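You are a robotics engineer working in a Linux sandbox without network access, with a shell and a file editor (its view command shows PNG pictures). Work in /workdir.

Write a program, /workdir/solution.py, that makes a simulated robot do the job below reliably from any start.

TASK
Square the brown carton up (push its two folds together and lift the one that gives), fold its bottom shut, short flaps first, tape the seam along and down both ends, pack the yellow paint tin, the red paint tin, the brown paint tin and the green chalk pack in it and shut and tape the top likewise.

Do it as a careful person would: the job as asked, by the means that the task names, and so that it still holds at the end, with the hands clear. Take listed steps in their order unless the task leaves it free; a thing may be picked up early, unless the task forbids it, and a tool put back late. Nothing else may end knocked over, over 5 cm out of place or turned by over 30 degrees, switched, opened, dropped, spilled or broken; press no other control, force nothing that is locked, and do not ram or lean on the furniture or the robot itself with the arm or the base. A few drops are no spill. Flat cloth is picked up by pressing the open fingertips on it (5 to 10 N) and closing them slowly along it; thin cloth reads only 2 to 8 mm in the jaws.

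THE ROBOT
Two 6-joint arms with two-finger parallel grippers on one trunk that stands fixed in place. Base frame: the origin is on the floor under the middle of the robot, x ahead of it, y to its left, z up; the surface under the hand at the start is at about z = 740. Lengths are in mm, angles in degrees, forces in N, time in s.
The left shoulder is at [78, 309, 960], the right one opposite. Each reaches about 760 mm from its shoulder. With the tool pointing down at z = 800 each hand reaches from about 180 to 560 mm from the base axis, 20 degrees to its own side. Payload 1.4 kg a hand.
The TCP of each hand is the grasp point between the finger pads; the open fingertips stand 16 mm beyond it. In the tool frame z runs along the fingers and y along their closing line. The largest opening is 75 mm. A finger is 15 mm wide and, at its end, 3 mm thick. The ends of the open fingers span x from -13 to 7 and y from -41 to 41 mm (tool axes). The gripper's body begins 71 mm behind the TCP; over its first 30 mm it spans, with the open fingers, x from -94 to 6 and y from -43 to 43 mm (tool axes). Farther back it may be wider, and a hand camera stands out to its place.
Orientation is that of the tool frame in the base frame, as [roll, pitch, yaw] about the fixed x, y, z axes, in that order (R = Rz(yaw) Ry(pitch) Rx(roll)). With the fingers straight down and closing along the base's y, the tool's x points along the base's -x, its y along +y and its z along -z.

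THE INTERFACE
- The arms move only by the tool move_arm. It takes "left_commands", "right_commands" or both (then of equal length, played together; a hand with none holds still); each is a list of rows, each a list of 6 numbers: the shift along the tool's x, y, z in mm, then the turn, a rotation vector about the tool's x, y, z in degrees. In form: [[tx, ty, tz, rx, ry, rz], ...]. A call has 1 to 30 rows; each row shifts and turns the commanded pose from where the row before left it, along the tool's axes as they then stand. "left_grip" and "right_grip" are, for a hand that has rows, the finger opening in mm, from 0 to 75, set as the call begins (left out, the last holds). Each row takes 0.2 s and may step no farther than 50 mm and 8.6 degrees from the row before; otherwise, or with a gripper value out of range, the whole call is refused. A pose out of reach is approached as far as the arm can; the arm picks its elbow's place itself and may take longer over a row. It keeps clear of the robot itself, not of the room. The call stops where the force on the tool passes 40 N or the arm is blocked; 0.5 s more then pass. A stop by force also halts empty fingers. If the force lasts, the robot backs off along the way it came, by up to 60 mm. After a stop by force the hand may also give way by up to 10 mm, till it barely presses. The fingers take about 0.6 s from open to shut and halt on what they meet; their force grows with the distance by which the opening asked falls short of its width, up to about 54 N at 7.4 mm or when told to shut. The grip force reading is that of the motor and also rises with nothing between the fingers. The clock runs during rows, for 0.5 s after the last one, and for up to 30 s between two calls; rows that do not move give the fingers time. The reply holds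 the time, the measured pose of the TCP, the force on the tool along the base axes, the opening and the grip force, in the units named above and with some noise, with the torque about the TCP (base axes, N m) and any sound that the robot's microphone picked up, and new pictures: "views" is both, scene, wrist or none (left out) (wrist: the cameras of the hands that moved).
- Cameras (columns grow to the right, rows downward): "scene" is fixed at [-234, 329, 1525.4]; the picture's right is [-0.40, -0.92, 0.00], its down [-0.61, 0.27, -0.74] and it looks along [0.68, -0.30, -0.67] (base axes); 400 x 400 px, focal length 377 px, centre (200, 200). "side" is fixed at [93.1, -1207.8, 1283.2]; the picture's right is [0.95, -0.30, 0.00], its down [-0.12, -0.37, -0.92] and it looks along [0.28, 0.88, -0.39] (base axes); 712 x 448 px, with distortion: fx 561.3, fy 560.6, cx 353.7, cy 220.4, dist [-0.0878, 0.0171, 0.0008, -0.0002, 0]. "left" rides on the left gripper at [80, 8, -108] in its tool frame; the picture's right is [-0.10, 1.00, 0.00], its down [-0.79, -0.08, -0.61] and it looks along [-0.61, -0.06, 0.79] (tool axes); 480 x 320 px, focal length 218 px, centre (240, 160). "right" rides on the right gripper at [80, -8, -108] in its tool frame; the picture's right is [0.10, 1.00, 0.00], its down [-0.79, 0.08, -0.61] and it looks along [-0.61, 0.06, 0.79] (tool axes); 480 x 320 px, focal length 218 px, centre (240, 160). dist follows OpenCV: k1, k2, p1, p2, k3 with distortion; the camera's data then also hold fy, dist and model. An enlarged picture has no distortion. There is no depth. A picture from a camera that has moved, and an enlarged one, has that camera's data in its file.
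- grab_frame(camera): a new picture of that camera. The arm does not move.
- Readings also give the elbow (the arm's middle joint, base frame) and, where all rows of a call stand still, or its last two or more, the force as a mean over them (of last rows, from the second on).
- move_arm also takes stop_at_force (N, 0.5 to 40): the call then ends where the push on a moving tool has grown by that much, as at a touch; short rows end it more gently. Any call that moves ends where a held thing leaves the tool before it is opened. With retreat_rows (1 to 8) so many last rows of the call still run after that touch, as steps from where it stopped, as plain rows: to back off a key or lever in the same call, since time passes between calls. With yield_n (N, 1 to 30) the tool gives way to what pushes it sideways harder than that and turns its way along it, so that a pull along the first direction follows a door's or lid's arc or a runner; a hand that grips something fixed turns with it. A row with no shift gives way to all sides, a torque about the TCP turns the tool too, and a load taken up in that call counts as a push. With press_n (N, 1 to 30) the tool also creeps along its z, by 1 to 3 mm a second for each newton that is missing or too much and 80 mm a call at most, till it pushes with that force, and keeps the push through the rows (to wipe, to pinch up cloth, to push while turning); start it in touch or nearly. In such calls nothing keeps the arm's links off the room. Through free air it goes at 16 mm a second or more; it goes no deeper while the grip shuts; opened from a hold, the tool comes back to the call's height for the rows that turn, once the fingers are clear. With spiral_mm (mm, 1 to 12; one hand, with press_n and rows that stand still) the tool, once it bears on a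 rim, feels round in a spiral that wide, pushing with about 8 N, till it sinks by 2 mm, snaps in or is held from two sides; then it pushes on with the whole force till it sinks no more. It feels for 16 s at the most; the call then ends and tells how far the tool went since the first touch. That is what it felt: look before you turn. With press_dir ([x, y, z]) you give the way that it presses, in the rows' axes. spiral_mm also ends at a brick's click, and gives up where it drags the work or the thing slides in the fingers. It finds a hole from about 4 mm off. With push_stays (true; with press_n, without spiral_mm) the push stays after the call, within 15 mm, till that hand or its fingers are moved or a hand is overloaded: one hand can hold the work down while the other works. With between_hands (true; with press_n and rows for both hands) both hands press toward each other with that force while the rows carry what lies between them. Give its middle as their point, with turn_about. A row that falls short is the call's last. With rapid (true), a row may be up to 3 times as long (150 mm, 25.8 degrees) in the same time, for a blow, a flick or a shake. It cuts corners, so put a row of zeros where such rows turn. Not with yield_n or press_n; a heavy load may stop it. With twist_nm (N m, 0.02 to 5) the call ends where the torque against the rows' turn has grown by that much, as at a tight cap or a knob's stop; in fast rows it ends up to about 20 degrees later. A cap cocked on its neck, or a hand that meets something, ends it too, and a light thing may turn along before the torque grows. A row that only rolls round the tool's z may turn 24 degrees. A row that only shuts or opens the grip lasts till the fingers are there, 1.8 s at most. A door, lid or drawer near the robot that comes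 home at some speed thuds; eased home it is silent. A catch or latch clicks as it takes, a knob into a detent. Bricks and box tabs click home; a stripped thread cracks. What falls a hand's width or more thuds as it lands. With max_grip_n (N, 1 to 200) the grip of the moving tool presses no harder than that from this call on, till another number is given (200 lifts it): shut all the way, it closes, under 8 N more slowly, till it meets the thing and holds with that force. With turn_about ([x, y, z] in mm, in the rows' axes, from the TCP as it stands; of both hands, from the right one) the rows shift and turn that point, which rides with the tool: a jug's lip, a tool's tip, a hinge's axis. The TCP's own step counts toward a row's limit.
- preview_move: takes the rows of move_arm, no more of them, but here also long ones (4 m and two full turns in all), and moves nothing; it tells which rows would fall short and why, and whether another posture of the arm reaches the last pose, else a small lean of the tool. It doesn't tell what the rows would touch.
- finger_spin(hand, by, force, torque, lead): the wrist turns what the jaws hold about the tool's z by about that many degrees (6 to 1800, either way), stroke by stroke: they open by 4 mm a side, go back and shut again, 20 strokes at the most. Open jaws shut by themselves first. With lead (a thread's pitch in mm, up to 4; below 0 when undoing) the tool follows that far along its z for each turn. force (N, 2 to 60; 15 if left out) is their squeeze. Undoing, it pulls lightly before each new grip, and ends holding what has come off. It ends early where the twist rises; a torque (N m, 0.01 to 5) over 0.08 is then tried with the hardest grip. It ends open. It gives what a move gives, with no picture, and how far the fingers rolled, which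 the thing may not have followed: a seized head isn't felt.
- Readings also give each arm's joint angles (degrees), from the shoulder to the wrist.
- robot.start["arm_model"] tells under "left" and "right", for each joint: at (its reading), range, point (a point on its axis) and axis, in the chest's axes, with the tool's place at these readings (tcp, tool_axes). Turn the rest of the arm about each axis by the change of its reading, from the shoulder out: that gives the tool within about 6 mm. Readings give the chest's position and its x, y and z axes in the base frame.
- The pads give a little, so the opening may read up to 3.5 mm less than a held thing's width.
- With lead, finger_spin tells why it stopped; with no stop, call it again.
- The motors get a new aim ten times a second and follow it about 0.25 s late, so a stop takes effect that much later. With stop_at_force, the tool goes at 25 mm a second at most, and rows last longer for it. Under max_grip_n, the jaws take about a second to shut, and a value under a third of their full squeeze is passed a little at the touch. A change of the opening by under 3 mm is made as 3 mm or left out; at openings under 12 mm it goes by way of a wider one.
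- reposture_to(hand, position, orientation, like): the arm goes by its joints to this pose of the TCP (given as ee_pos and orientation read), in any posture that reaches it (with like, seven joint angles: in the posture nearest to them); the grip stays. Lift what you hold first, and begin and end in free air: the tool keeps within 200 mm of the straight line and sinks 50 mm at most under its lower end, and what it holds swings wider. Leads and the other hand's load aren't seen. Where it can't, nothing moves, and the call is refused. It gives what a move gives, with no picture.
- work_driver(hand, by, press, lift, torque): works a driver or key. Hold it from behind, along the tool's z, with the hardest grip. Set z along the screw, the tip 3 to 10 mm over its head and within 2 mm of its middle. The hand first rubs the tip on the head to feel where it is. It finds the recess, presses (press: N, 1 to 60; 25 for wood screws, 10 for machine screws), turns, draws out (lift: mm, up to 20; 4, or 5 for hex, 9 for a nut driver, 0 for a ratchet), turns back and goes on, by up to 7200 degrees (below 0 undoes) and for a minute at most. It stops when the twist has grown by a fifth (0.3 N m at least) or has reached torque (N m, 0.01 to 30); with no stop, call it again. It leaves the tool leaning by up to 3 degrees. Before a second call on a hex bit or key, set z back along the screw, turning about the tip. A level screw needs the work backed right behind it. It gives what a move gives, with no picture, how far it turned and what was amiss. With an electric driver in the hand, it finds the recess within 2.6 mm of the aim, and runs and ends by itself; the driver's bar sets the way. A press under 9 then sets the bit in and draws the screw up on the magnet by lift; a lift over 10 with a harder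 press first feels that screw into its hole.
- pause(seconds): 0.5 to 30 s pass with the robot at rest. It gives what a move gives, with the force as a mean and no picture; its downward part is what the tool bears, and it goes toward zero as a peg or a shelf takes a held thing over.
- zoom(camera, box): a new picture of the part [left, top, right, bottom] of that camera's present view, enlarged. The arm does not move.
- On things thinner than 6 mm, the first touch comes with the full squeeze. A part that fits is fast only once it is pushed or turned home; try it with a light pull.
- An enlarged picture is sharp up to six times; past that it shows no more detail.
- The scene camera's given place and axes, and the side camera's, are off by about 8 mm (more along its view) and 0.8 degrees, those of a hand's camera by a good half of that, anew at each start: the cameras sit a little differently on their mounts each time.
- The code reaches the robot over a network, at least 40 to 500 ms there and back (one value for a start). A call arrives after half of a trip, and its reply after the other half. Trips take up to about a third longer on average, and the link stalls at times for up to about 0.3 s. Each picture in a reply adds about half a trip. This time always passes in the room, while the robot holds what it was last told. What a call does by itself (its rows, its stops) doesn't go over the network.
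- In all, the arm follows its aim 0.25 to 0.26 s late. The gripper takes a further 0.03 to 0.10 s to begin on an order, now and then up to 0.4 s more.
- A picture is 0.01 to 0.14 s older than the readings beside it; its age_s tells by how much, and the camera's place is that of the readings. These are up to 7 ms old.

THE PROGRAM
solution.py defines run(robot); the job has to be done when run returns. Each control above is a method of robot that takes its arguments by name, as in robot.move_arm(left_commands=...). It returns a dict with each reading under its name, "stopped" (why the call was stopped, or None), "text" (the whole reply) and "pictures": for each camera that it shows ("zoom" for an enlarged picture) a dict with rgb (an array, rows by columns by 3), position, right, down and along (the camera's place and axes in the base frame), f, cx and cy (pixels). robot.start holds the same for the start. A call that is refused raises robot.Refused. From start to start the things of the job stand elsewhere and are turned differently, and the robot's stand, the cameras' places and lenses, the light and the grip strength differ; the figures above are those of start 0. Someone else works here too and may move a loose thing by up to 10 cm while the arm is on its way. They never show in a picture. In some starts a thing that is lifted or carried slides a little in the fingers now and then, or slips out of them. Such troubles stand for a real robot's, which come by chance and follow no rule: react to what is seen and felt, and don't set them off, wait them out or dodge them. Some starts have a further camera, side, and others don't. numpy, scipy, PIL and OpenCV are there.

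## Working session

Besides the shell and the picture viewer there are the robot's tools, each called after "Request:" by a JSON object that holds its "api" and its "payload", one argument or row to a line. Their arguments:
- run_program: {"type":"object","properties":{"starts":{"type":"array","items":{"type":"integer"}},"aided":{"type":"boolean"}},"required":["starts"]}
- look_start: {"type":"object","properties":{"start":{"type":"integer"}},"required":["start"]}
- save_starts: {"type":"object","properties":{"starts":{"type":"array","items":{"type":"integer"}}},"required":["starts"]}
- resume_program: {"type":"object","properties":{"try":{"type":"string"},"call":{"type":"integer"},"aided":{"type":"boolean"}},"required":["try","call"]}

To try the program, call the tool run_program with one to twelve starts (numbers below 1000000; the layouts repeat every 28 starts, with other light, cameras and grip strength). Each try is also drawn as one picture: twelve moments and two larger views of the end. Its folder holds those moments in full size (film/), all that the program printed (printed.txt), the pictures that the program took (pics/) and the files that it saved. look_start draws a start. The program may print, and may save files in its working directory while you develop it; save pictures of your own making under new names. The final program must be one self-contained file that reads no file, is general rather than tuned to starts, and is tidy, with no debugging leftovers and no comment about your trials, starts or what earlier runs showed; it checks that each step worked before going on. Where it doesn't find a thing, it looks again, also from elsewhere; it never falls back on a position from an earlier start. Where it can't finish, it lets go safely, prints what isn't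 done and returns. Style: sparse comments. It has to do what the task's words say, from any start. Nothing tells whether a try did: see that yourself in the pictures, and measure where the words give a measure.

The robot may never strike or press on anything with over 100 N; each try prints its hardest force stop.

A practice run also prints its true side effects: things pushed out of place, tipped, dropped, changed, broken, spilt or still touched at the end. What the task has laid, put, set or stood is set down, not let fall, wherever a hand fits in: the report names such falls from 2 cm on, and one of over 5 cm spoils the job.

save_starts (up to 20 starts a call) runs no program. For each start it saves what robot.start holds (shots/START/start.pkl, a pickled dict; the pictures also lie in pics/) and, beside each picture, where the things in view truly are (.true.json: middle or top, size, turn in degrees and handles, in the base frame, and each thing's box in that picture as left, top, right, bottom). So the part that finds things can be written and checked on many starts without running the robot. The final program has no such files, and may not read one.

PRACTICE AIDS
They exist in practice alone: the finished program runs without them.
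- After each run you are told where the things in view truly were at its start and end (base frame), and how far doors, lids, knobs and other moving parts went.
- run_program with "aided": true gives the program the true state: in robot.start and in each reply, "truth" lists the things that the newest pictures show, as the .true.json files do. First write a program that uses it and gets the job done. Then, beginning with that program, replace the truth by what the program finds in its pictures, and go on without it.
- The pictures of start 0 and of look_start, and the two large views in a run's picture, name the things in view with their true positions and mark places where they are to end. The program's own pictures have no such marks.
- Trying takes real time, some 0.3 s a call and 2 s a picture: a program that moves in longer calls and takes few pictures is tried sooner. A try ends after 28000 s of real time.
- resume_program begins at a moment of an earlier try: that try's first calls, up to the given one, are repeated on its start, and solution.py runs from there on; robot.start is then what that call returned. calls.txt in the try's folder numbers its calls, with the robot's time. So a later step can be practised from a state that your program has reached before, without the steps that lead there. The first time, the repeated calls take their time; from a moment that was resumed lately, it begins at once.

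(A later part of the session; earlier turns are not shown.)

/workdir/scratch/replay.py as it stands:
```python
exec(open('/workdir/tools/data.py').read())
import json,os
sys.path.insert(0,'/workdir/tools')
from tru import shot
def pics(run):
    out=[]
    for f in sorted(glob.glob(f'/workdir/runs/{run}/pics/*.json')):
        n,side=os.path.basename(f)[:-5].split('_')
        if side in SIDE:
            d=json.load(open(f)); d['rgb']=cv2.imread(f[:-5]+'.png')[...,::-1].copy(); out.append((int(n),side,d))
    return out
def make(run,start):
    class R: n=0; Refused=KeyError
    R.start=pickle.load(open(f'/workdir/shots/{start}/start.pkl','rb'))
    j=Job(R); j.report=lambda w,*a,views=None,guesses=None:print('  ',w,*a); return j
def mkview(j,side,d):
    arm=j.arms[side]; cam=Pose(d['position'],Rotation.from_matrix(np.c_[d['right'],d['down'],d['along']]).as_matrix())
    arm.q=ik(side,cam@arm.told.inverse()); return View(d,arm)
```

Request:
{"api": "run_program", "payload": {
  "starts": [0,7,5,21]
}}

```text
start 0: the program ran to its end; ended at 349 s after 255 calls; force stops 1, the hardest at 40 N; side effects: none; picture: runs/136_start0/film.png
truly, at the start (base frame, mm): yellow paint tin middle [368.0, 18.0, 759.0], turned 62.0 degrees; brown carton inside top [350.0, -192.0, 813.0], turned -110.0 degrees; red paint tin middle [369.0, 192.0, 759.0], turned 145.0 degrees; brown paint tin middle [469.0, 87.0, 759.0], turned 75.0 degrees; green chalk pack middle [279.0, 107.0, 753.0], turned -117.0 degrees; brown carton back wall middle [343.0, -339.0, 751.0], turned to 178.0 degrees (shut 90.0, open 0.0); brown carton back bottom flap middle [262.0, -309.0, 751.0], turned to 0.0 degrees (shut 90.0, open 0.0); brown carton left wall middle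 [402.0, -180.0, 748.0], turned to 2.0 degrees (shut 90.0, open 0.0); brown carton front bottom flap middle [311.0, -178.0, 742.0], turned to 0.0 degrees (shut 90.0, open 0.0); brown carton left bottom flap middle [325.0, -151.0, 748.0], turned to 0.0 degrees (shut 90.0, open 0.0); brown carton right wall middle [332.0, -367.0, 744.0], turned to 2.0 degrees (shut 90.0, open 0.0); brown carton right bottom flap middle [255.0, -338.0, 744.0], turned to -0.0 degrees (shut 90.0, open 0.0); brown carton back top flap middle [423.0, -369.0, 751.0], turned to 0.0 degrees (shut 90.0, open 0.0); brown carton front top flap middle [472.0, -238.0, 742.0], turned to 0.0 degrees (shut 90.0, open 0.0); brown carton left top flap middle [479.0, -209.0, 748.0], turned to 0.0 degrees (shut 90.0, open 0.0); brown carton right top flap middle [409.0, -396.0, 744.0], turned to -0.0 degrees (shut 90.0, open 0.0)
truly, at the end (base frame, mm): yellow paint tin middle [368.0, 18.0, 759.0], turned 62.0 degrees; brown carton inside top [350.0, -192.0, 813.0], turned -110.0 degrees; red paint tin middle [369.0, 192.0, 759.0], turned 145.0 degrees; brown paint tin middle [469.0, 87.0, 759.0], turned 75.0 degrees; green chalk pack middle [279.0, 107.0, 753.0], turned -117.0 degrees; brown carton back wall middle [343.0, -339.0, 751.0], turned to 178.0 degrees (shut 90.0, open 0.0); brown carton right wall middle [332.0, -367.0, 744.0], turned to 2.0 degrees (shut 90.0, open 0.0); brown carton right bottom flap middle [255.0, -338.0, 744.0], turned to -0.0 degrees (shut 90.0, open 0.0); brown carton back bottom flap middle [262.0, -309.0, 751.0], turned to 0.0 degrees (shut 90.0, open 0.0); brown carton right top flap middle [409.0, -396.0, 744.0], turned to -0.0 degrees (shut 90.0, open 0.0);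 brown carton back top flap middle [423.0, -369.0, 751.0], turned to 0.0 degrees (shut 90.0, open 0.0); brown carton front bottom flap middle [311.0, -178.0, 742.0], turned to 0.0 degrees (shut 90.0, open 0.0); brown carton left wall middle [402.0, -180.0, 748.0], turned to 2.0 degrees (shut 90.0, open 0.0); brown carton front top flap middle [472.0, -238.0, 742.0], turned to 0.0 degrees (shut 90.0, open 0.0); red tape gun middle [459.0, -594.0, 769.0], turned -11.0 degrees; brown carton left bottom flap middle [325.0, -151.0, 748.0], turned to 0.0 degrees (shut 90.0, open 0.0)
truly, parts that move: brown carton back wall turns from 90 (shut) to 0 (open) degrees: 178 at the start, 178 to 178 on the way, 178 at the end; brown carton back bottom flap turns from 90 (shut) to 0 (open) degrees: 0 at the start, 0 to 0 on the way, 0 at the end; brown carton left wall turns from 90 (shut) to 0 (open) degrees: 2 at the start, 2 to 2 on the way, 2 at the end; brown carton front bottom flap turns from 90 (shut) to 0 (open) degrees: 0 at the start, 0 to 0 on the way, 0 at the end; brown carton left bottom flap turns from 90 (shut) to 0 (open) degrees: 0 at the start, 0 to 0 on the way, 0 at the end; brown carton right wall turns from 90 (shut) to 0 (open) degrees: 2 at the start, 2 to 2 on the way, 2 at the end; brown carton right bottom flap turns from 90 (shut) to 0 (open) degrees: -0 at the start, -0 to -0 on the way, -0 at the end; brown carton back top flap turns from 90 (shut) to 0 (open) degrees: 0 at the start, 0 to 0 on the way, 0 at the end
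1.9 21.8 [-0.7, -0.2, -5.2] None
     16 [ 228. -610. 1083.] [ 230. -606. 1075.] 21.9 16.3 [-0.6, -0.5, -5.2] None
     200 [ 228. -610. 1083.] [ 230. -606. 1075.] 21.9 53.3 [-1.0, 0.8, -6.0] None
     None [ 405. -570. 1047.] [ 403. -575. 1039.] 21.9 52.9 [0.1, -1.7, -3.6] None
     None [ 378. -579. 1006.] [ 366. -585.  966.] 21.9 52.8 [1.7, -2.2, 3.9] None
     16 [ 283. -604.  773.] [ 284. -607.  769.] 21.9 17.4 [-0.4, 0.2, 4.2] None
     200 [ 283. -604.  773.] [ 284. -607.  769.] 21.9 53.2 [0.5, -0.1, 3.1] None
flip [ 423. -539.   14.  737.] True case (560, -480, -150) home [ 506. -581.   -8.  739.] t 161
  lift False [-102.  -24.   29.] heading 0 z [  -9.    0. -100.]
  lift False [-102.  -24.   29.] heading 0 z [  -9.    0. -100.]
  lift False [-102.  -24.   29.] heading 0 z [  -9.    0. -100.]
end(commands, rest, **options)
    ~~~~~~~~~^^^^^^^^^^^^^^^^^^^^^^^^^^^
  File "solution.py", line 478, in send
    raise Trouble(f'the arm was stopped ({reply["stopped"] or "by the other arm"})')
<run_path>.Trouble: the arm was stopped (stopped in row 3 (right hand): the force on the tool passed its limit at 40 N (the readings are from after the stop); the commanded pose is now the measured one)

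stray [ 449. -523.    5.  736.] True case (560, -480, -150) home [ 506. -581.   -8.  739.] t 233
  lift True [-168.  -24.   29.] heading 0 z [   9.    0. -100.]
     None [ 283. -562. 1076.] [ 294. -560. 1075.] 21.9 53.8 [1.6, -1.2, -2.5] None
     40 [ 284. -562. 1076.] [ 294. -560. 1075.] 21.9 32.5 [1.2, -1.6, -2.2] None
     28 [ 283. -559. 1075.] [ 294. -560. 1075.] 21.9 32.3 [0.0, 0.4, -4.4] None
     21 [ 284. -559. 1075.] [ 294. -560. 1075.] 21.9 21.7 [-1.0, -0.4, -5.1] None
     16 [ 285. -559. 1075.] [ 294. -560. 1075.] 21.9 16.2 [-0.5, -0.1, -5.2] None
     200 [ 286. -558. 1075.] [ 294. -560. 1075.] 21.9 53.2 [-0.6, 0.5, -5.6] None
     None [ 405. -571. 1047.] [ 403. -575. 1039.] 21.9 53.6 [-2.5, 0.5, -3.0] None
     None [ 387. -588. 1005.] [ 366. -585.  966.] 21.9 52.9 [4.0, -4.2, 4.6] None
     16 [ 281. -612.  771.] [ 284. -607.  769.] 21.9 17.7 [0.3, -0.3, 3.0] None
     200 [ 281. -612.  770.] [ 284. -607.  769.] 21.9 53.3 [-0.1, 0.1, 2.2] None
  lift True [-85. -24.  29.] heading 0 z [ 42.   0. -91.]
park [ 396. -590.   44.  741.] None case (560, -480, -150) home [ 506. -581.   -8.  739.] t 318
  lift True [-85. -24.  29.] heading 0 z [ 42.   0. -91.]
home [ 504. -588.   -8.  741.] None case (560, -480, -150) home [ 506. -581.   -8.  739.] t 349

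start 7: the program ran to its end; ended at 281 s after 177 calls; force stops 0; side effects: none; picture: runs/136_start7/film.png
truly, at the start (base frame, mm): brown carton middle [297.0, -180.0, 742.0], turned -63.0 degrees; yellow paint tin middle [468.0, -109.0, 759.0], turned 124.0 degrees; brown carton inside top [257.0, -200.0, 813.0], turned -63.0 degrees; red paint tin middle [393.0, 74.0, 759.0], turned -12.0 degrees; brown paint tin middle [487.0, -19.0, 759.0], turned 145.0 degrees; green chalk pack middle [314.0, 137.0, 753.0], turned 75.0 degrees; brown carton back wall middle [360.0, -305.0, 751.0], turned to 178.0 degrees (shut 90.0, open 0.0); brown carton left wall middle [284.0, -153.0, 748.0], turned to 2.0 degrees (shut 90.0, open 0.0); brown carton back top flap middle [437.0, -266.0, 751.0], turned to 0.0 degrees (shut 90.0, open 0.0); brown carton front top flap middle [374.0, -141.0, 742.0], turned to 0.0 degrees (shut 90.0, open 0.0); brown carton left top flap middle [357.0, -116.0, 748.0], turned to 0.0 degrees (shut 90.0, open 0.0); brown carton back bottom flap middle [282.0, -343.0, 751.0], turned to 0.0 degrees (shut 90.0, open 0.0); brown carton front bottom flap middle [220.0, -218.0, 742.0], turned to 0.0 degrees (shut 90.0, open 0.0); brown carton left bottom flap middle [210.0, -190.0, 748.0], turned to 0.0 degrees (shut 90.0, open 0.0); brown carton right wall middle [373.0, -332.0, 744.0], turned to 2.0 degrees (shut 90.0, open 0.0); brown carton right top flap middle [447.0, -295.0, 744.0], turned to -0.0 degrees (shut 90.0, open 0.0)
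truly, at the end (base frame, mm): brown carton middle [297.0, -180.0, 742.0], turned -63.0 degrees; yellow paint tin middle [468.0, -109.0, 759.0], turned 124.0 degrees; brown carton inside top [257.0, -200.0, 813.0], turned -63.0 degrees; red paint tin middle [393.0, 74.0, 759.0], turned -12.0 degrees; brown paint tin middle [487.0, -19.0, 759.0], turned 145.0 degrees; green chalk pack middle [314.0, 137.0, 753.0], turned 75.0 degrees; brown carton back bottom flap middle [282.0, -343.0, 751.0], turned to 0.0 degrees (shut 90.0, open 0.0); brown carton right bottom flap middle [299.0, -369.0, 744.0], turned to -0.0 degrees (shut 90.0, open 0.0); brown carton back wall middle [360.0, -305.0, 751.0], turned to 178.0 degrees (shut 90.0, open 0.0); brown carton right wall middle [373.0, -332.0, 744.0], turned to 2.0 degrees (shut 90.0, open 0.0); red tape gun middle [389.0, -592.0, 767.0], turned 48.0 degrees; brown carton right top flap middle [447.0, -295.0, 744.0], turned to -0.0 degrees (shut 90.0, open 0.0); brown carton back top flap middle [437.0, -266.0, 751.0], turned to 0.0 degrees (shut 90.0, open 0.0); brown carton front bottom flap middle [220.0, -218.0, 742.0], turned to 0.0 degrees (shut 90.0, open 0.0); brown carton left bottom flap middle [210.0, -190.0, 748.0], turned to 0.0 degrees (shut 90.0, open 0.0); brown carton left wall middle [284.0, -153.0, 748.0], turned to 2.0 degrees (shut 90.0, open 0.0)
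truly, parts that move: brown carton back wall turns from 90 (shut) to 0 (open) degrees: 178 at the start, 178 to 178 on the way, 178 at the end; brown carton left wall turns from 90 (shut) to 0 (open) degrees: 2 at the start, 2 to 2 on the way, 2 at the end; brown carton back top flap turns from 90 (shut) to 0 (open) degrees: 0 at the start, 0 to 0 on the way, 0 at the end; brown carton front top flap turns from 90 (shut) to 0 (open) degrees: 0 at the start, 0 to 0 on the way, 0 at the end; brown carton left top flap turns from 90 (shut) to 0 (open) degrees: 0 at the start, 0 to 0 on the way, 0 at the end; brown carton back bottom flap turns from 90 (shut) to 0 (open) degrees: 0 at the start, 0 to 0 on the way, 0 at the end; brown carton front bottom flap turns from 90 (shut) to 0 (open) degrees: 0 at the start, 0 to 0 on the way, 0 at the end; brown carton left bottom flap turns from 90 (shut) to 0 (open) degrees: 0 at the start, 0 to 0 on the way, 0 at the end
  lift True [-85. -24.  29.] heading 0 z [ 42.   0. -91.]
park [ 373. -551.   50.  740.] None case (600, -420, 150) home [ 483. -537.    5.  742.] t 119
  lift True [-168.  -24.   29.] heading 0 z [   9.    0. -100.]
     None [ 235. -614. 1085.] [ 236. -602. 1075.] 21.8 53.8 [-1.1, -0.7, -7.3] None
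     40 [ 236. -612. 1085.] [ 236. -602. 1075.] 22.1 33.3 [0.4, -1.1, -6.5] None
     28 [ 234. -610. 1084.] [ 236. -602. 1075.] 21.8 31.6 [-0.2, 1.1, -7.1] None
     21 [ 234. -609. 1084.] [ 236. -602. 1075.] 21.8 21.8 [-1.2, 1.0, -7.5] None
     16 [ 234. -608. 1084.] [ 236. -602. 1075.] 22.1 16.0 [0.6, -2.0, -2.7] None
     200 [ 235. -607. 1083.] [ 236. -602. 1075.] 21.8 53.4 [0.1, 1.4, -6.0] None
     None [ 415. -538. 1043.] [ 414. -543. 1039.] 21.8 53.2 [-2.5, 2.7, -4.3] None
     None [ 390. -556. 1004.] [ 380. -562.  966.] 21.8 53.3 [1.6, -2.6, 3.2] None
     16 [ 303. -603.  773.] [ 307. -605.  769.] 21.8 16.4 [-1.3, 3.1, 5.3] None
     200 [ 303. -603.  774.] [ 307. -605.  769.] 21.8 53.7 [-0.6, -1.4, 5.0] None
flip [ 423. -485.   35.  738.] True case (600, -420, 150) home [ 483. -537.    5.  742.] t 184
  lift True [-102.  -24.   29.] heading 0 z [  -9.    0. -100.]
.put('right', V(*case))
    ~~~~~~~^^^^^^^^^^^^^^^^^^^
  File "solution.py", line 1339, in put
    self.carry_low(side, pose.moved(0, 0, 48))
    ~~~~~~~~~~~~~~^^^^^^^^^^^^^^^^^^^^^^^^^^^^
  File "solution.py", line 1334, in carry_low
    self.travel(side, goal)
    ~~~~~~~~~~~^^^^^^^^^^^^
  File "solution.py", line 416, in travel
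    raise Trouble('out of reach')
<run_path>.Trouble: out of reach

stray [ 428. -498.   32.  738.] None case (600, -420, 150) home [ 483. -537.    5.  742.] t 219
  lift True [-85. -24.  29.] heading 0 z [ 42.   0. -91.]
park [ 381. -541.   52.  738.] None case (600, -420, 150) home [ 483. -537.    5.  742.] t 253
  lift False [-85. -24.  29.] heading 0 z [ 42.   0. -91.]
n
    self.fetch('right', 'gun', choose)
    ~~~~~~~~~~^^^^^^^^^^^^^^^^^^^^^^^^
  File "solution.py", line 1425, in fetch
    if self.pick(side, name, choose):
       ~~~~~~~~~^^^^^^^^^^^^^^^^^^^^
  File "solution.py", line 1266, in pick
    grip = choose()
  File "solution.py", line 1469, in choose
    raise Trouble('the tape gun lies overturned')
<run_path>.Trouble: the tape gun lies overturned

home [ 384. -532.   46.  739.] True case (600, -420, 150) home [ 483. -537.    5.  742.] t 281

start 5: the program ran to its end; ended at 293 s after 196 calls; force stops 0; side effects: tape gun on the floor; picture: runs/136_start5/film.png
truly, at the start (base frame, mm): brown carton middle [522.0, 48.0, 742.0], turned -91.0 degrees; yellow paint tin middle [366.0, 205.0, 759.0], turned -86.0 degrees; brown carton inside top [478.0, 49.0, 813.0], turned -91.0 degrees; red paint tin middle [386.0, 310.0, 759.0], turned 104.0 degrees; brown paint tin middle [290.0, 126.0, 759.0], turned -154.0 degrees; green chalk pack middle [600.0, 218.0, 753.0], turned 178.0 degrees; brown carton back bottom flap middle [433.0, -89.0, 751.0], turned to 0.0 degrees (shut 90.0, open 0.0); brown carton front bottom flap middle [436.0, 50.0, 742.0], turned to 0.0 degrees (shut 90.0, open 0.0); brown carton right bottom flap middle [436.0, -120.0, 744.0], turned to -0.0 degrees (shut 90.0, open 0.0); brown carton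 left bottom flap middle [440.0, 80.0, 748.0], turned to 0.0 degrees (shut 90.0, open 0.0); brown carton back wall middle [519.0, -91.0, 751.0], turned to 178.0 degrees (shut 90.0, open 0.0); brown carton right wall middle [518.0, -122.0, 744.0], turned to 2.0 degrees (shut 90.0, open 0.0); brown carton left wall middle [523.0, 79.0, 748.0], turned to 2.0 degrees (shut 90.0, open 0.0); brown carton back top flap middle [605.0, -93.0, 751.0], turned to 0.0 degrees (shut 90.0, open 0.0); brown carton right top flap middle [601.0, -123.0, 744.0], turned to -0.0 degrees (shut 90.0, open 0.0); brown carton front top flap middle [609.0, 46.0, 742.0], turned to 0.0 degrees (shut 90.0, open 0.0)
truly, at the end (base frame, mm): brown carton middle [522.0, 48.0, 742.0], turned -91.0 degrees; yellow paint tin middle [366.0, 205.0, 759.0], turned -86.0 degrees; brown carton inside top [478.0, 49.0, 813.0], turned -91.0 degrees; red paint tin middle [386.0, 310.0, 759.0], turned 104.0 degrees; brown paint tin middle [290.0, 126.0, 759.0], turned -154.0 degrees; green chalk pack middle [600.0, 218.0, 753.0], turned 178.0 degrees; brown carton right bottom flap middle [436.0, -120.0, 744.0], turned to -0.0 degrees (shut 90.0, open 0.0)
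truly, parts that move: brown carton back bottom flap turns from 90 (shut) to 0 (open) degrees: 0 at the start, 0 to 0 on the way, 0 at the end; brown carton front bottom flap turns from 90 (shut) to 0 (open) degrees: 0 at the start, 0 to 0 on the way, 0 at the end; brown carton right bottom flap turns from 90 (shut) to 0 (open) degrees: -0 at the start, -0 to -0 on the way, -0 at the end; brown carton left bottom flap turns from 90 (shut) to 0 (open) degrees: 0 at the start, 0 to 0 on the way, 0 at the end; brown carton back wall turns from 90 (shut) to 0 (open) degrees: 178 at the start, 178 to 178 on the way, 178 at the end; brown carton right wall turns from 90 (shut) to 0 (open) degrees: 2 at the start, 2 to 2 on the way, 2 at the end; brown carton left wall turns from 90 (shut) to 0 (open) degrees: 2 at the start, 2 to 2 on the way, 2 at the end; brown carton back top flap turns from 90 (shut) to 0 (open) degrees: 0 at the start, 0 to 0 on the way, 0 at the end
     None [ 236. -614. 1086.] [ 234. -604. 1075.] 21.8 53.7 [-2.0, 1.4, -8.7] None
     40 [ 235. -614. 1089.] [ 234. -604. 1075.] 22.0 33.2 [1.5, -2.5, -1.9] None
     28 [ 234. -611. 1088.] [ 234. -604. 1075.] 21.8 31.5 [0.1, -0.5, -5.0] None
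     21 [ 234. -609. 1087.] [ 234. -604. 1075.] 21.8 21.9 [1.0, -1.5, -3.2] None
     16 [ 235. -608. 1087.] [ 234. -604. 1075.] 22.0 16.8 [1.7, -0.8, -3.8] None
     200 [ 234. -607. 1086.] [ 234. -604. 1075.] 21.8 53.3 [-0.4, 0.2, -5.9] None
     None [ 489. -423. 1047.] [ 485. -423. 1039.] 21.8 52.9 [-9.2, -1.9, -7.4] None
     None [ 484. -396. 1005.] [ 475. -386.  966.] 21.8 53.1 [2.7, 1.1, 3.7] None
     16 [ 456. -301.  775.] [ 453. -304.  769.] 21.8 15.8 [-2.6, -0.9, 3.7] None
     200 [ 456. -301.  775.] [ 453. -304.  769.] 21.8 53.8 [-2.0, 0.0, 5.2] None
flip [ 402. -205.  106.  740.] True case (560, -450, 30) home [ 470. -406.   27.  740.] t 158
  lift True [-102.  -24.   29.] heading 0 z [   9.    0. -100.]
y", line 2146, in run
    step()
    ~~~~^^
  File "solution.py", line 2140, in stray
    job.put('right', V(*case))
    ~~~~~~~^^^^^^^^^^^^^^^^^^^
  File "solution.py", line 1349, in put
    self.locate(name)
    ~~~~~~~~~~~^^^^^^
  File "solution.py", line 1231, in locate
    raise Trouble(f'the {GOODS.get(name, "tape gun")} is not to be seen')
<run_path>.Trouble: the tape gun is not to be seen

stray [ 560. -450.   30.] None case (560, -450, 30) home [ 470. -406.   27.  740.] t 211
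  lift True [-85. -24.  29.] heading 0 z [ 42.   0. -91.]
hift_gun(spot(x))
    ~~~~~~~~~~~~~~^^^^^^^^^
  File "solution.py", line 1483, in shift_gun
    self.put('right', spot)
    ~~~~~~~~^^^^^^^^^^^^^^^
  File "solution.py", line 1349, in put
    self.locate(name)
    ~~~~~~~~~~~^^^^^^
  File "solution.py", line 1231, in locate
    raise Trouble(f'the {GOODS.get(name, "tape gun")} is not to be seen')
<run_path>.Trouble: the tape gun is not to be seen

park [ 374. -552.   50.] None case (560, -450, 30) home [ 470. -406.   27.  740.] t 262
~~~~~^^^^^^^^^^^^^^^^^^^^^^^^
  File "solution.py", line 1425, in fetch
    if self.pick(side, name, choose):
       ~~~~~~~~~^^^^^^^^^^^^^^^^^^^^
  File "solution.py", line 1276, in pick
    self.locate(name)
    ~~~~~~~~~~~^^^^^^
  File "solution.py", line 1231, in locate
    raise Trouble(f'the {GOODS.get(name, "tape gun")} is not to be seen')
<run_path>.Trouble: the tape gun is not to be seen

home [ 374. -552.   50.] None case (560, -450, 30) home [ 470. -406.   27.  740.] t 293

start 21: the program ran to its end; ended at 339 s after 226 calls; force stops 0; side effects: none; picture: runs/136_start21/film.png
truly, at the start (base frame, mm): brown carton middle [471.0, -133.0, 742.0], turned -54.0 degrees; yellow paint tin middle [691.0, 28.0, 759.0], turned 111.0 degrees; brown carton inside top [435.0, -159.0, 813.0], turned -54.0 degrees; red paint tin middle [446.0, 88.0, 759.0], turned -7.0 degrees; brown paint tin middle [544.0, 158.0, 759.0], turned 18.0 degrees; green chalk pack middle [543.0, 246.0, 753.0], turned -28.0 degrees; brown carton left bottom flap middle [386.0, -157.0, 748.0], turned to 0.0 degrees (shut 90.0, open 0.0); brown carton front bottom flap middle [401.0, -184.0, 742.0], turned to 0.0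 degrees (shut 90.0, open 0.0); brown carton left wall middle [453.0, -108.0, 748.0], turned to 2.0 degrees (shut 90.0, open 0.0); brown carton back bottom flap middle [483.0, -297.0, 751.0], turned to 0.0 degrees (shut 90.0, open 0.0); brown carton right bottom flap middle [504.0, -319.0, 744.0], turned to -0.0 degrees (shut 90.0, open 0.0); brown carton back wall middle [553.0, -246.0, 751.0], turned to 178.0 degrees (shut 90.0, open 0.0); brown carton left top flap middle [520.0, -60.0, 748.0], turned to 0.0 degrees (shut 90.0, open 0.0); brown carton front top flap middle [540.0, -82.0, 742.0], turned to 0.0 degrees (shut 90.0, open 0.0); brown carton back top flap middle [623.0, -195.0, 751.0], turned to 0.0 degrees (shut 90.0, open 0.0); red tape gun middle [579.0, -447.0, 769.0], turned 5.0 degrees
truly, at the end (base frame, mm): brown carton middle [471.0, -133.0, 742.0], turned -54.0 degrees; yellow paint tin middle [691.0, 28.0, 759.0], turned 111.0 degrees; brown carton inside top [435.0, -159.0, 813.0], turned -54.0 degrees; red paint tin middle [446.0, 88.0, 759.0], turned -7.0 degrees; brown paint tin middle [544.0, 158.0, 759.0], turned 18.0 degrees; green chalk pack middle [543.0, 246.0, 753.0], turned -28.0 degrees; brown carton back bottom flap middle [483.0, -297.0, 751.0], turned to 0.0 degrees (shut 90.0, open 0.0); brown carton right bottom flap middle [504.0, -319.0, 744.0], turned to -0.0 degrees (shut 90.0, open 0.0); brown carton front bottom flap middle [401.0, -184.0, 742.0], turned to 0.0 degrees (shut 90.0, open 0.0); brown carton left bottom flap middle [386.0, -157.0, 748.0], turned to 0.0 degrees (shut 90.0, open 0.0); red tape gun middle [584.0, -447.0, 769.0], turned 5.0 degrees; brown carton back wall middle [553.0, -246.0, 751.0],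 turned to 178.0 degrees (shut 90.0, open 0.0); brown carton left wall middle [453.0, -108.0, 748.0], turned to 2.0 degrees (shut 90.0, open 0.0)
truly, parts that move: brown carton left bottom flap turns from 90 (shut) to 0 (open) degrees: 0 at the start, 0 to 0 on the way, 0 at the end; brown carton front bottom flap turns from 90 (shut) to 0 (open) degrees: 0 at the start, 0 to 0 on the way, 0 at the end; brown carton left wall turns from 90 (shut) to 0 (open) degrees: 2 at the start, 2 to 2 on the way, 2 at the end; brown carton back bottom flap turns from 90 (shut) to 0 (open) degrees: 0 at the start, 0 to 0 on the way, 0 at the end; brown carton right bottom flap turns from 90 (shut) to 0 (open) degrees: -0 at the start, -0 to -0 on the way, -0 at the end; brown carton back wall turns from 90 (shut) to 0 (open) degrees: 178 at the start, 178 to 178 on the way, 178 at the end; brown carton left top flap turns from 90 (shut) to 0 (open) degrees: 0 at the start, 0 to 0 on the way, 0 at the end; brown carton front top flap turns from 90 (shut) to 0 (open) degrees: 0 at the start, 0 to 0 on the way, 0 at the end
heading 0 z [ 42.   0. -91.]
park [ 376. -555.   49.  744.] None case (500, -520, 70) home [ 602. -432.    8.  742.] t 110
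  lift True [-168.  -24.   29.] heading 0 z [   9.    0. -100.]
     None [ 235. -616. 1086.] [ 235. -603. 1075.] 21.8 55.1 [-0.3, -0.9, -6.4] None
     40 [ 234. -615. 1087.] [ 235. -603. 1075.] 22.0 34.0 [0.0, -1.0, -4.3] None
     28 [ 233. -612. 1086.] [ 235. -603. 1075.] 21.8 32.1 [-0.9, 0.5, -6.8] None
     21 [ 233. -612. 1086.] [ 235. -603. 1075.] 22.0 22.9 [-0.2, -0.3, -5.6] None
     16 [ 234. -612. 1086.] [ 235. -603. 1075.] 21.8 16.1 [0.9, -2.3, -3.0] None
     200 [ 234. -609. 1084.] [ 235. -603. 1075.] 21.8 53.9 [-0.1, -1.3, -4.3] None
     None [ 455. -538. 1044.] [ 454. -543. 1039.] 21.8 54.0 [-6.2, 8.0, -7.6] None
     None [ 430. -557. 1010.] [ 420. -562.  966.] 21.8 53.8 [2.2, -6.4, 5.3] None
     16 [ 343. -603.  776.] [ 347. -605.  769.] 21.8 17.6 [-1.8, 5.4, 5.4] None
     200 [ 343. -603.  776.] [ 347. -605.  769.] 21.8 54.4 [-2.1, 4.8, 5.5] None
flip [ 476. -494.   30.  739.] True case (500, -520, 70) home [ 602. -432.    8.  742.] t 165
  lift False [-102.  -24.   29.] heading 0 z [  -9.    0. -100.]
  lift True [-102.  -24.   29.] heading -180 z [-42.   0. -91.]
stray [ 491. -509.   69.  740.] True case (500, -520, 70) home [ 602. -432.    8.  742.] t 223
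  lift True [-168.  -24.   29.] heading 0 z [-26.   0. -97.]
     None [ 310. -557. 1085.] [ 311. -544. 1075.] 21.8 54.8 [3.1, -1.0, -3.1] None
     40 [ 310. -556. 1085.] [ 311. -544. 1075.] 22.0 35.4 [1.1, 1.3, -6.5] None
     28 [ 308. -554. 1084.] [ 311. -544. 1075.] 22.0 27.9 [1.4, 0.0, -3.6] None
     21 [ 308. -553. 1084.] [ 311. -544. 1075.] 21.8 21.4 [2.0, -0.7, -3.7] None
     16 [ 307. -551. 1082.] [ 311. -544. 1075.] 22.0 17.3 [0.3, 0.4, -5.7] None
     200 [ 307. -551. 1082.] [ 311. -544. 1075.] 21.8 54.1 [1.9, -0.7, -3.3] None
     None [ 455. -539. 1049.] [ 454. -543. 1039.] 21.8 54.1 [-1.1, -0.9, -2.2] None
     None [ 431. -561. 1016.] [ 420. -562.  966.] 21.8 54.2 [1.9, 0.5, 4.2] None
     16 [ 345. -610.  775.] [ 347. -605.  769.] 21.8 17.3 [-0.3, 2.4, 5.0] None
     200 [ 345. -610.  774.] [ 347. -605.  769.] 21.8 53.8 [-0.7, 3.3, 4.4] None
  lift True [-85. -24.  29.] heading 0 z [ 42.   0. -91.]
park [ 374. -551.   51.  744.] None case (500, -520, 70) home [ 602. -432.    8.  742.] t 312
  lift True [-85. -24.  29.] heading 0 z [ 42.   0. -91.]
home [ 605. -437.    7.  742.] None case (500, -520, 70) home [ 602. -432.    8.  742.] t 339
```

```bash
cd /workdir && cp scratch/final_v3.py solution.py; cat runs/136_start5/printed.txt | head -8; cat > scratch/m5.py <<'E'
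import glob,os,cv2,numpy as np,sys
def num(p): return int(os.path.basename(p).split('_')[0])
ps=[p for p in sorted(glob.glob(f'runs/{sys.argv[1]}/pics/*.png'),key=num) if int(sys.argv[2])<=num(p)<=int(sys.argv[3])][:24]
t=[]
for p in ps:
    im=cv2.imread(p)
    if 'scene' in p: im=im[60:260,100:400]
    im=cv2.resize(im,(330,220)); cv2.putText(im,os.path.basename(p),(4,16),0,0.5,(0,0,255),1); t.append(im)
while len(t)%5: t.append(np.zeros_like(t[0]))
cv2.imwrite('scratch/a.png',np.vstack([np.hstack(t[k:k+5]) for k in range(0,len(t),5)]))
E
ls runs/136_start5/pics/*.png | xargs -n1 basename | sort -n | tr '\n' ' '; python scratch/m5.py 136_start5 95 200
```

```text
  lift True [-85. -24.  29.] heading 0 z [ 42.   0. -91.]
park [ 372. -549.   49.  741.] None case (560, -450, 30) home [ 470. -406.   27.  740.] t 112
  lift True [-168.  -24.   29.] heading 0 z [   9.    0. -100.]
     None [ 236. -614. 1086.] [ 234. -604. 1075.] 21.8 53.7 [-2.0, 1.4, -8.7] None
     40 [ 235. -614. 1089.] [ 234. -604. 1075.] 22.0 33.2 [1.5, -2.5, -1.9] None
     28 [ 234. -611. 1088.] [ 234. -604. 1075.] 21.8 31.5 [0.1, -0.5, -5.0] None
     21 [ 234. -609. 1087.] [ 234. -604. 1075.] 21.8 21.9 [1.0, -1.5, -3.2] None
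     16 [ 235. -608. 1087.] [ 234. -604. 1075.] 22.0 16.8 [1.7, -0.8, -3.8] None
000_left.png 000_right.png 000_scene.png 000_side.png 005_left.png 007_left.png 010_left.png 013_right.png 016_right.png 018_right.png 022_left.png 025_left.png 028_left.png 030_left.png 033_left.png 038_right.png 040_right.png 043_right.png 046_right.png 048_right.png 053_right.png 055_right.png 079_right.png 083_right.png 085_right.png 094_scene.png 096_scene.png 099_scene.png 101_scene.png 103_scene.png 105_scene.png 107_scene.png 109_scene.png 111_scene.png 115_right.png 118_right.png 120_right.png 144_right.png 147_right.png 149_right.png 151_right.png 153_right.png 156_left.png 164_right.png 166_right.png 185_right.png 188_right.png 190_right.png 192_right.png 194_right.png 196_right.png 199_left.png 206_right.png 210_right.png 212_right.png 214_right.png 216_right.png 218_right.png 220_left.png 
```

View /workdir/scratch/a.png

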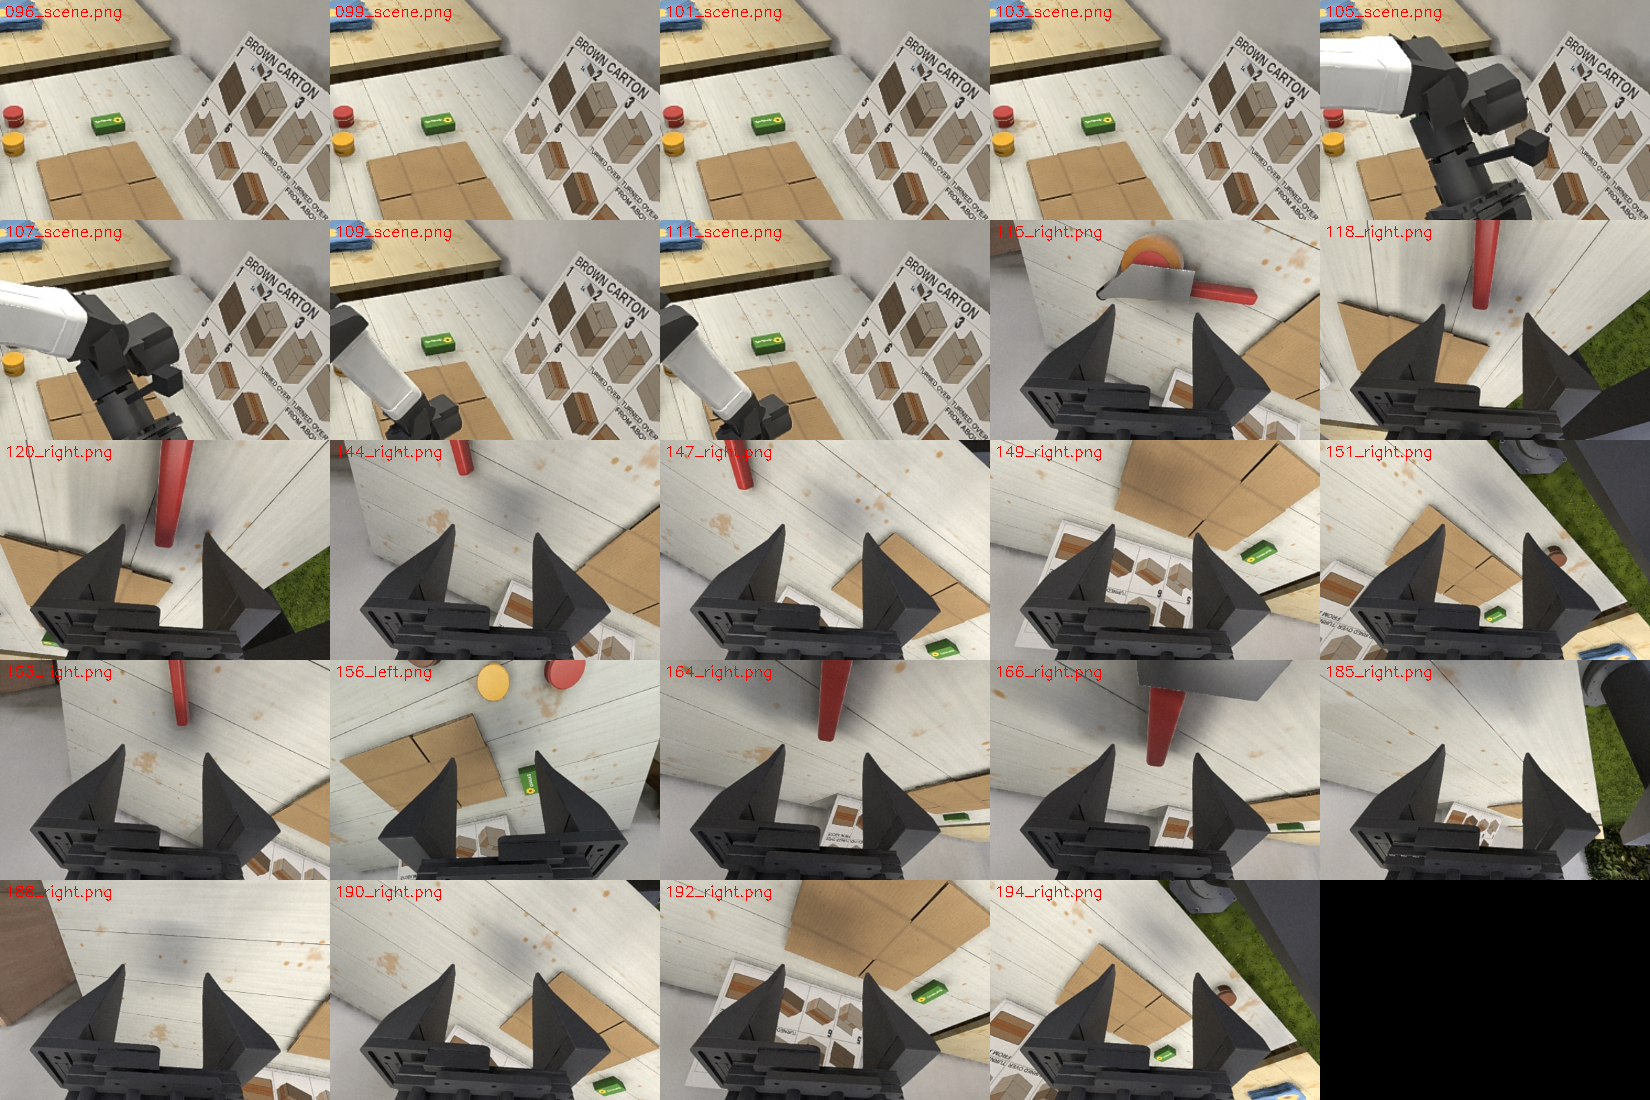

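View /workdir/runs/136_start5/film.png

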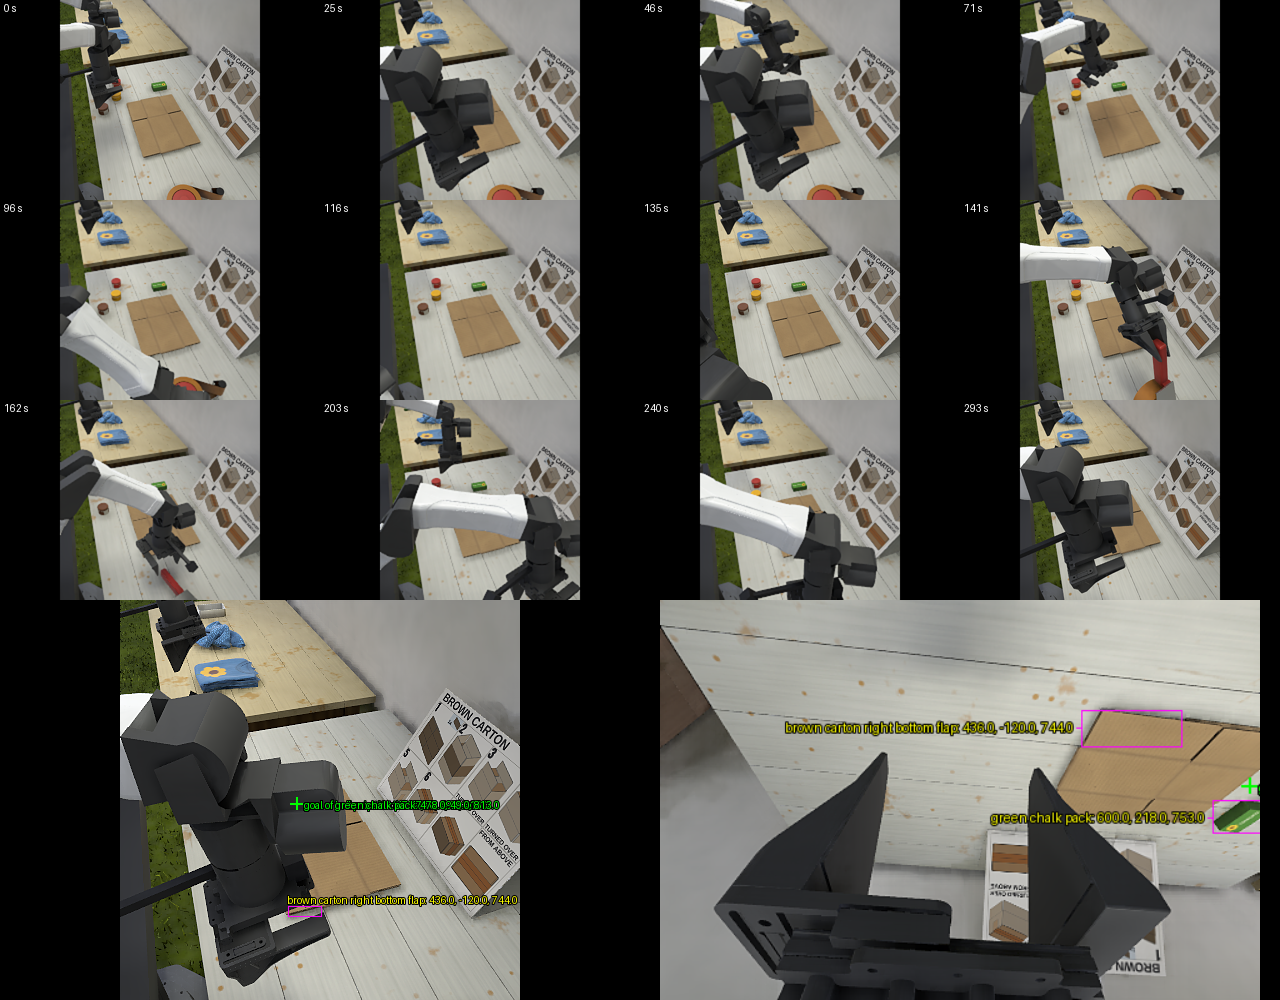

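```bash
cd /workdir; ls; ls src; wc -l src/*; cat tools/final.sh; cat scratch/g139.py
```

```text
__pycache__
dev
pics
runs
scratch
shots
solution.py
src
start0
tools
00_head.py
10_base.py
20_sight.py
30_poses.py
40_job.py
50_steps.py
60_run.py
     5 src/00_head.py
   479 src/10_base.py
   405 src/20_sight.py
   170 src/30_poses.py
   650 src/40_job.py
   431 src/50_steps.py
    17 src/60_run.py
  2157 total
#!/bin/bash
cd /workdir; cat src/00_head.py src/10_base.py src/20_sight.py src/30_poses.py src/40_job.py src/50_steps.py src/60_run.py | grep -v '#DEV' > solution.py; python3 -m py_compile solution.py; wc solution.py
exec(open('/workdir/scratch/replay.py').read())
j=make('131_start139',139); j.__dict__.update(Un(open('/workdir/scratch/j139.pkl','rb')).load()); P=pics('131_start139')
vs=[(n,mkview(j,s,d)) for n,s,d in sorted(P,key=lambda p:p[0]) if 1053<=n<=1092]
for a,b in ((1056,1056),(1056,1058),(1056,1060),(1056,1062),(1056,1064),(1056,1066),(1079,1082),(1079,1084),(1079,1090)):
    t=time.time(); v=[x for n,x in vs if a<=n<=b]; print(a,b,j.search('gun',v),round(time.time()-t,1))
    sp=grid((300,820),(-750,100),10); s,seen=find_thing(v,'gun',sp,fallen=True)
    if s is not None:
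        o=V(*level(*s)(-254,-48,0)[:2],s[2]+180,s[3]); rim=drum(48,[54])[14:23]+(0,-48,0)
        print('    ',s,round(seen,2),[round(float(colour_at(v,'card',level(*x)(rim)).mean()),2) for x in (s,o)])
```

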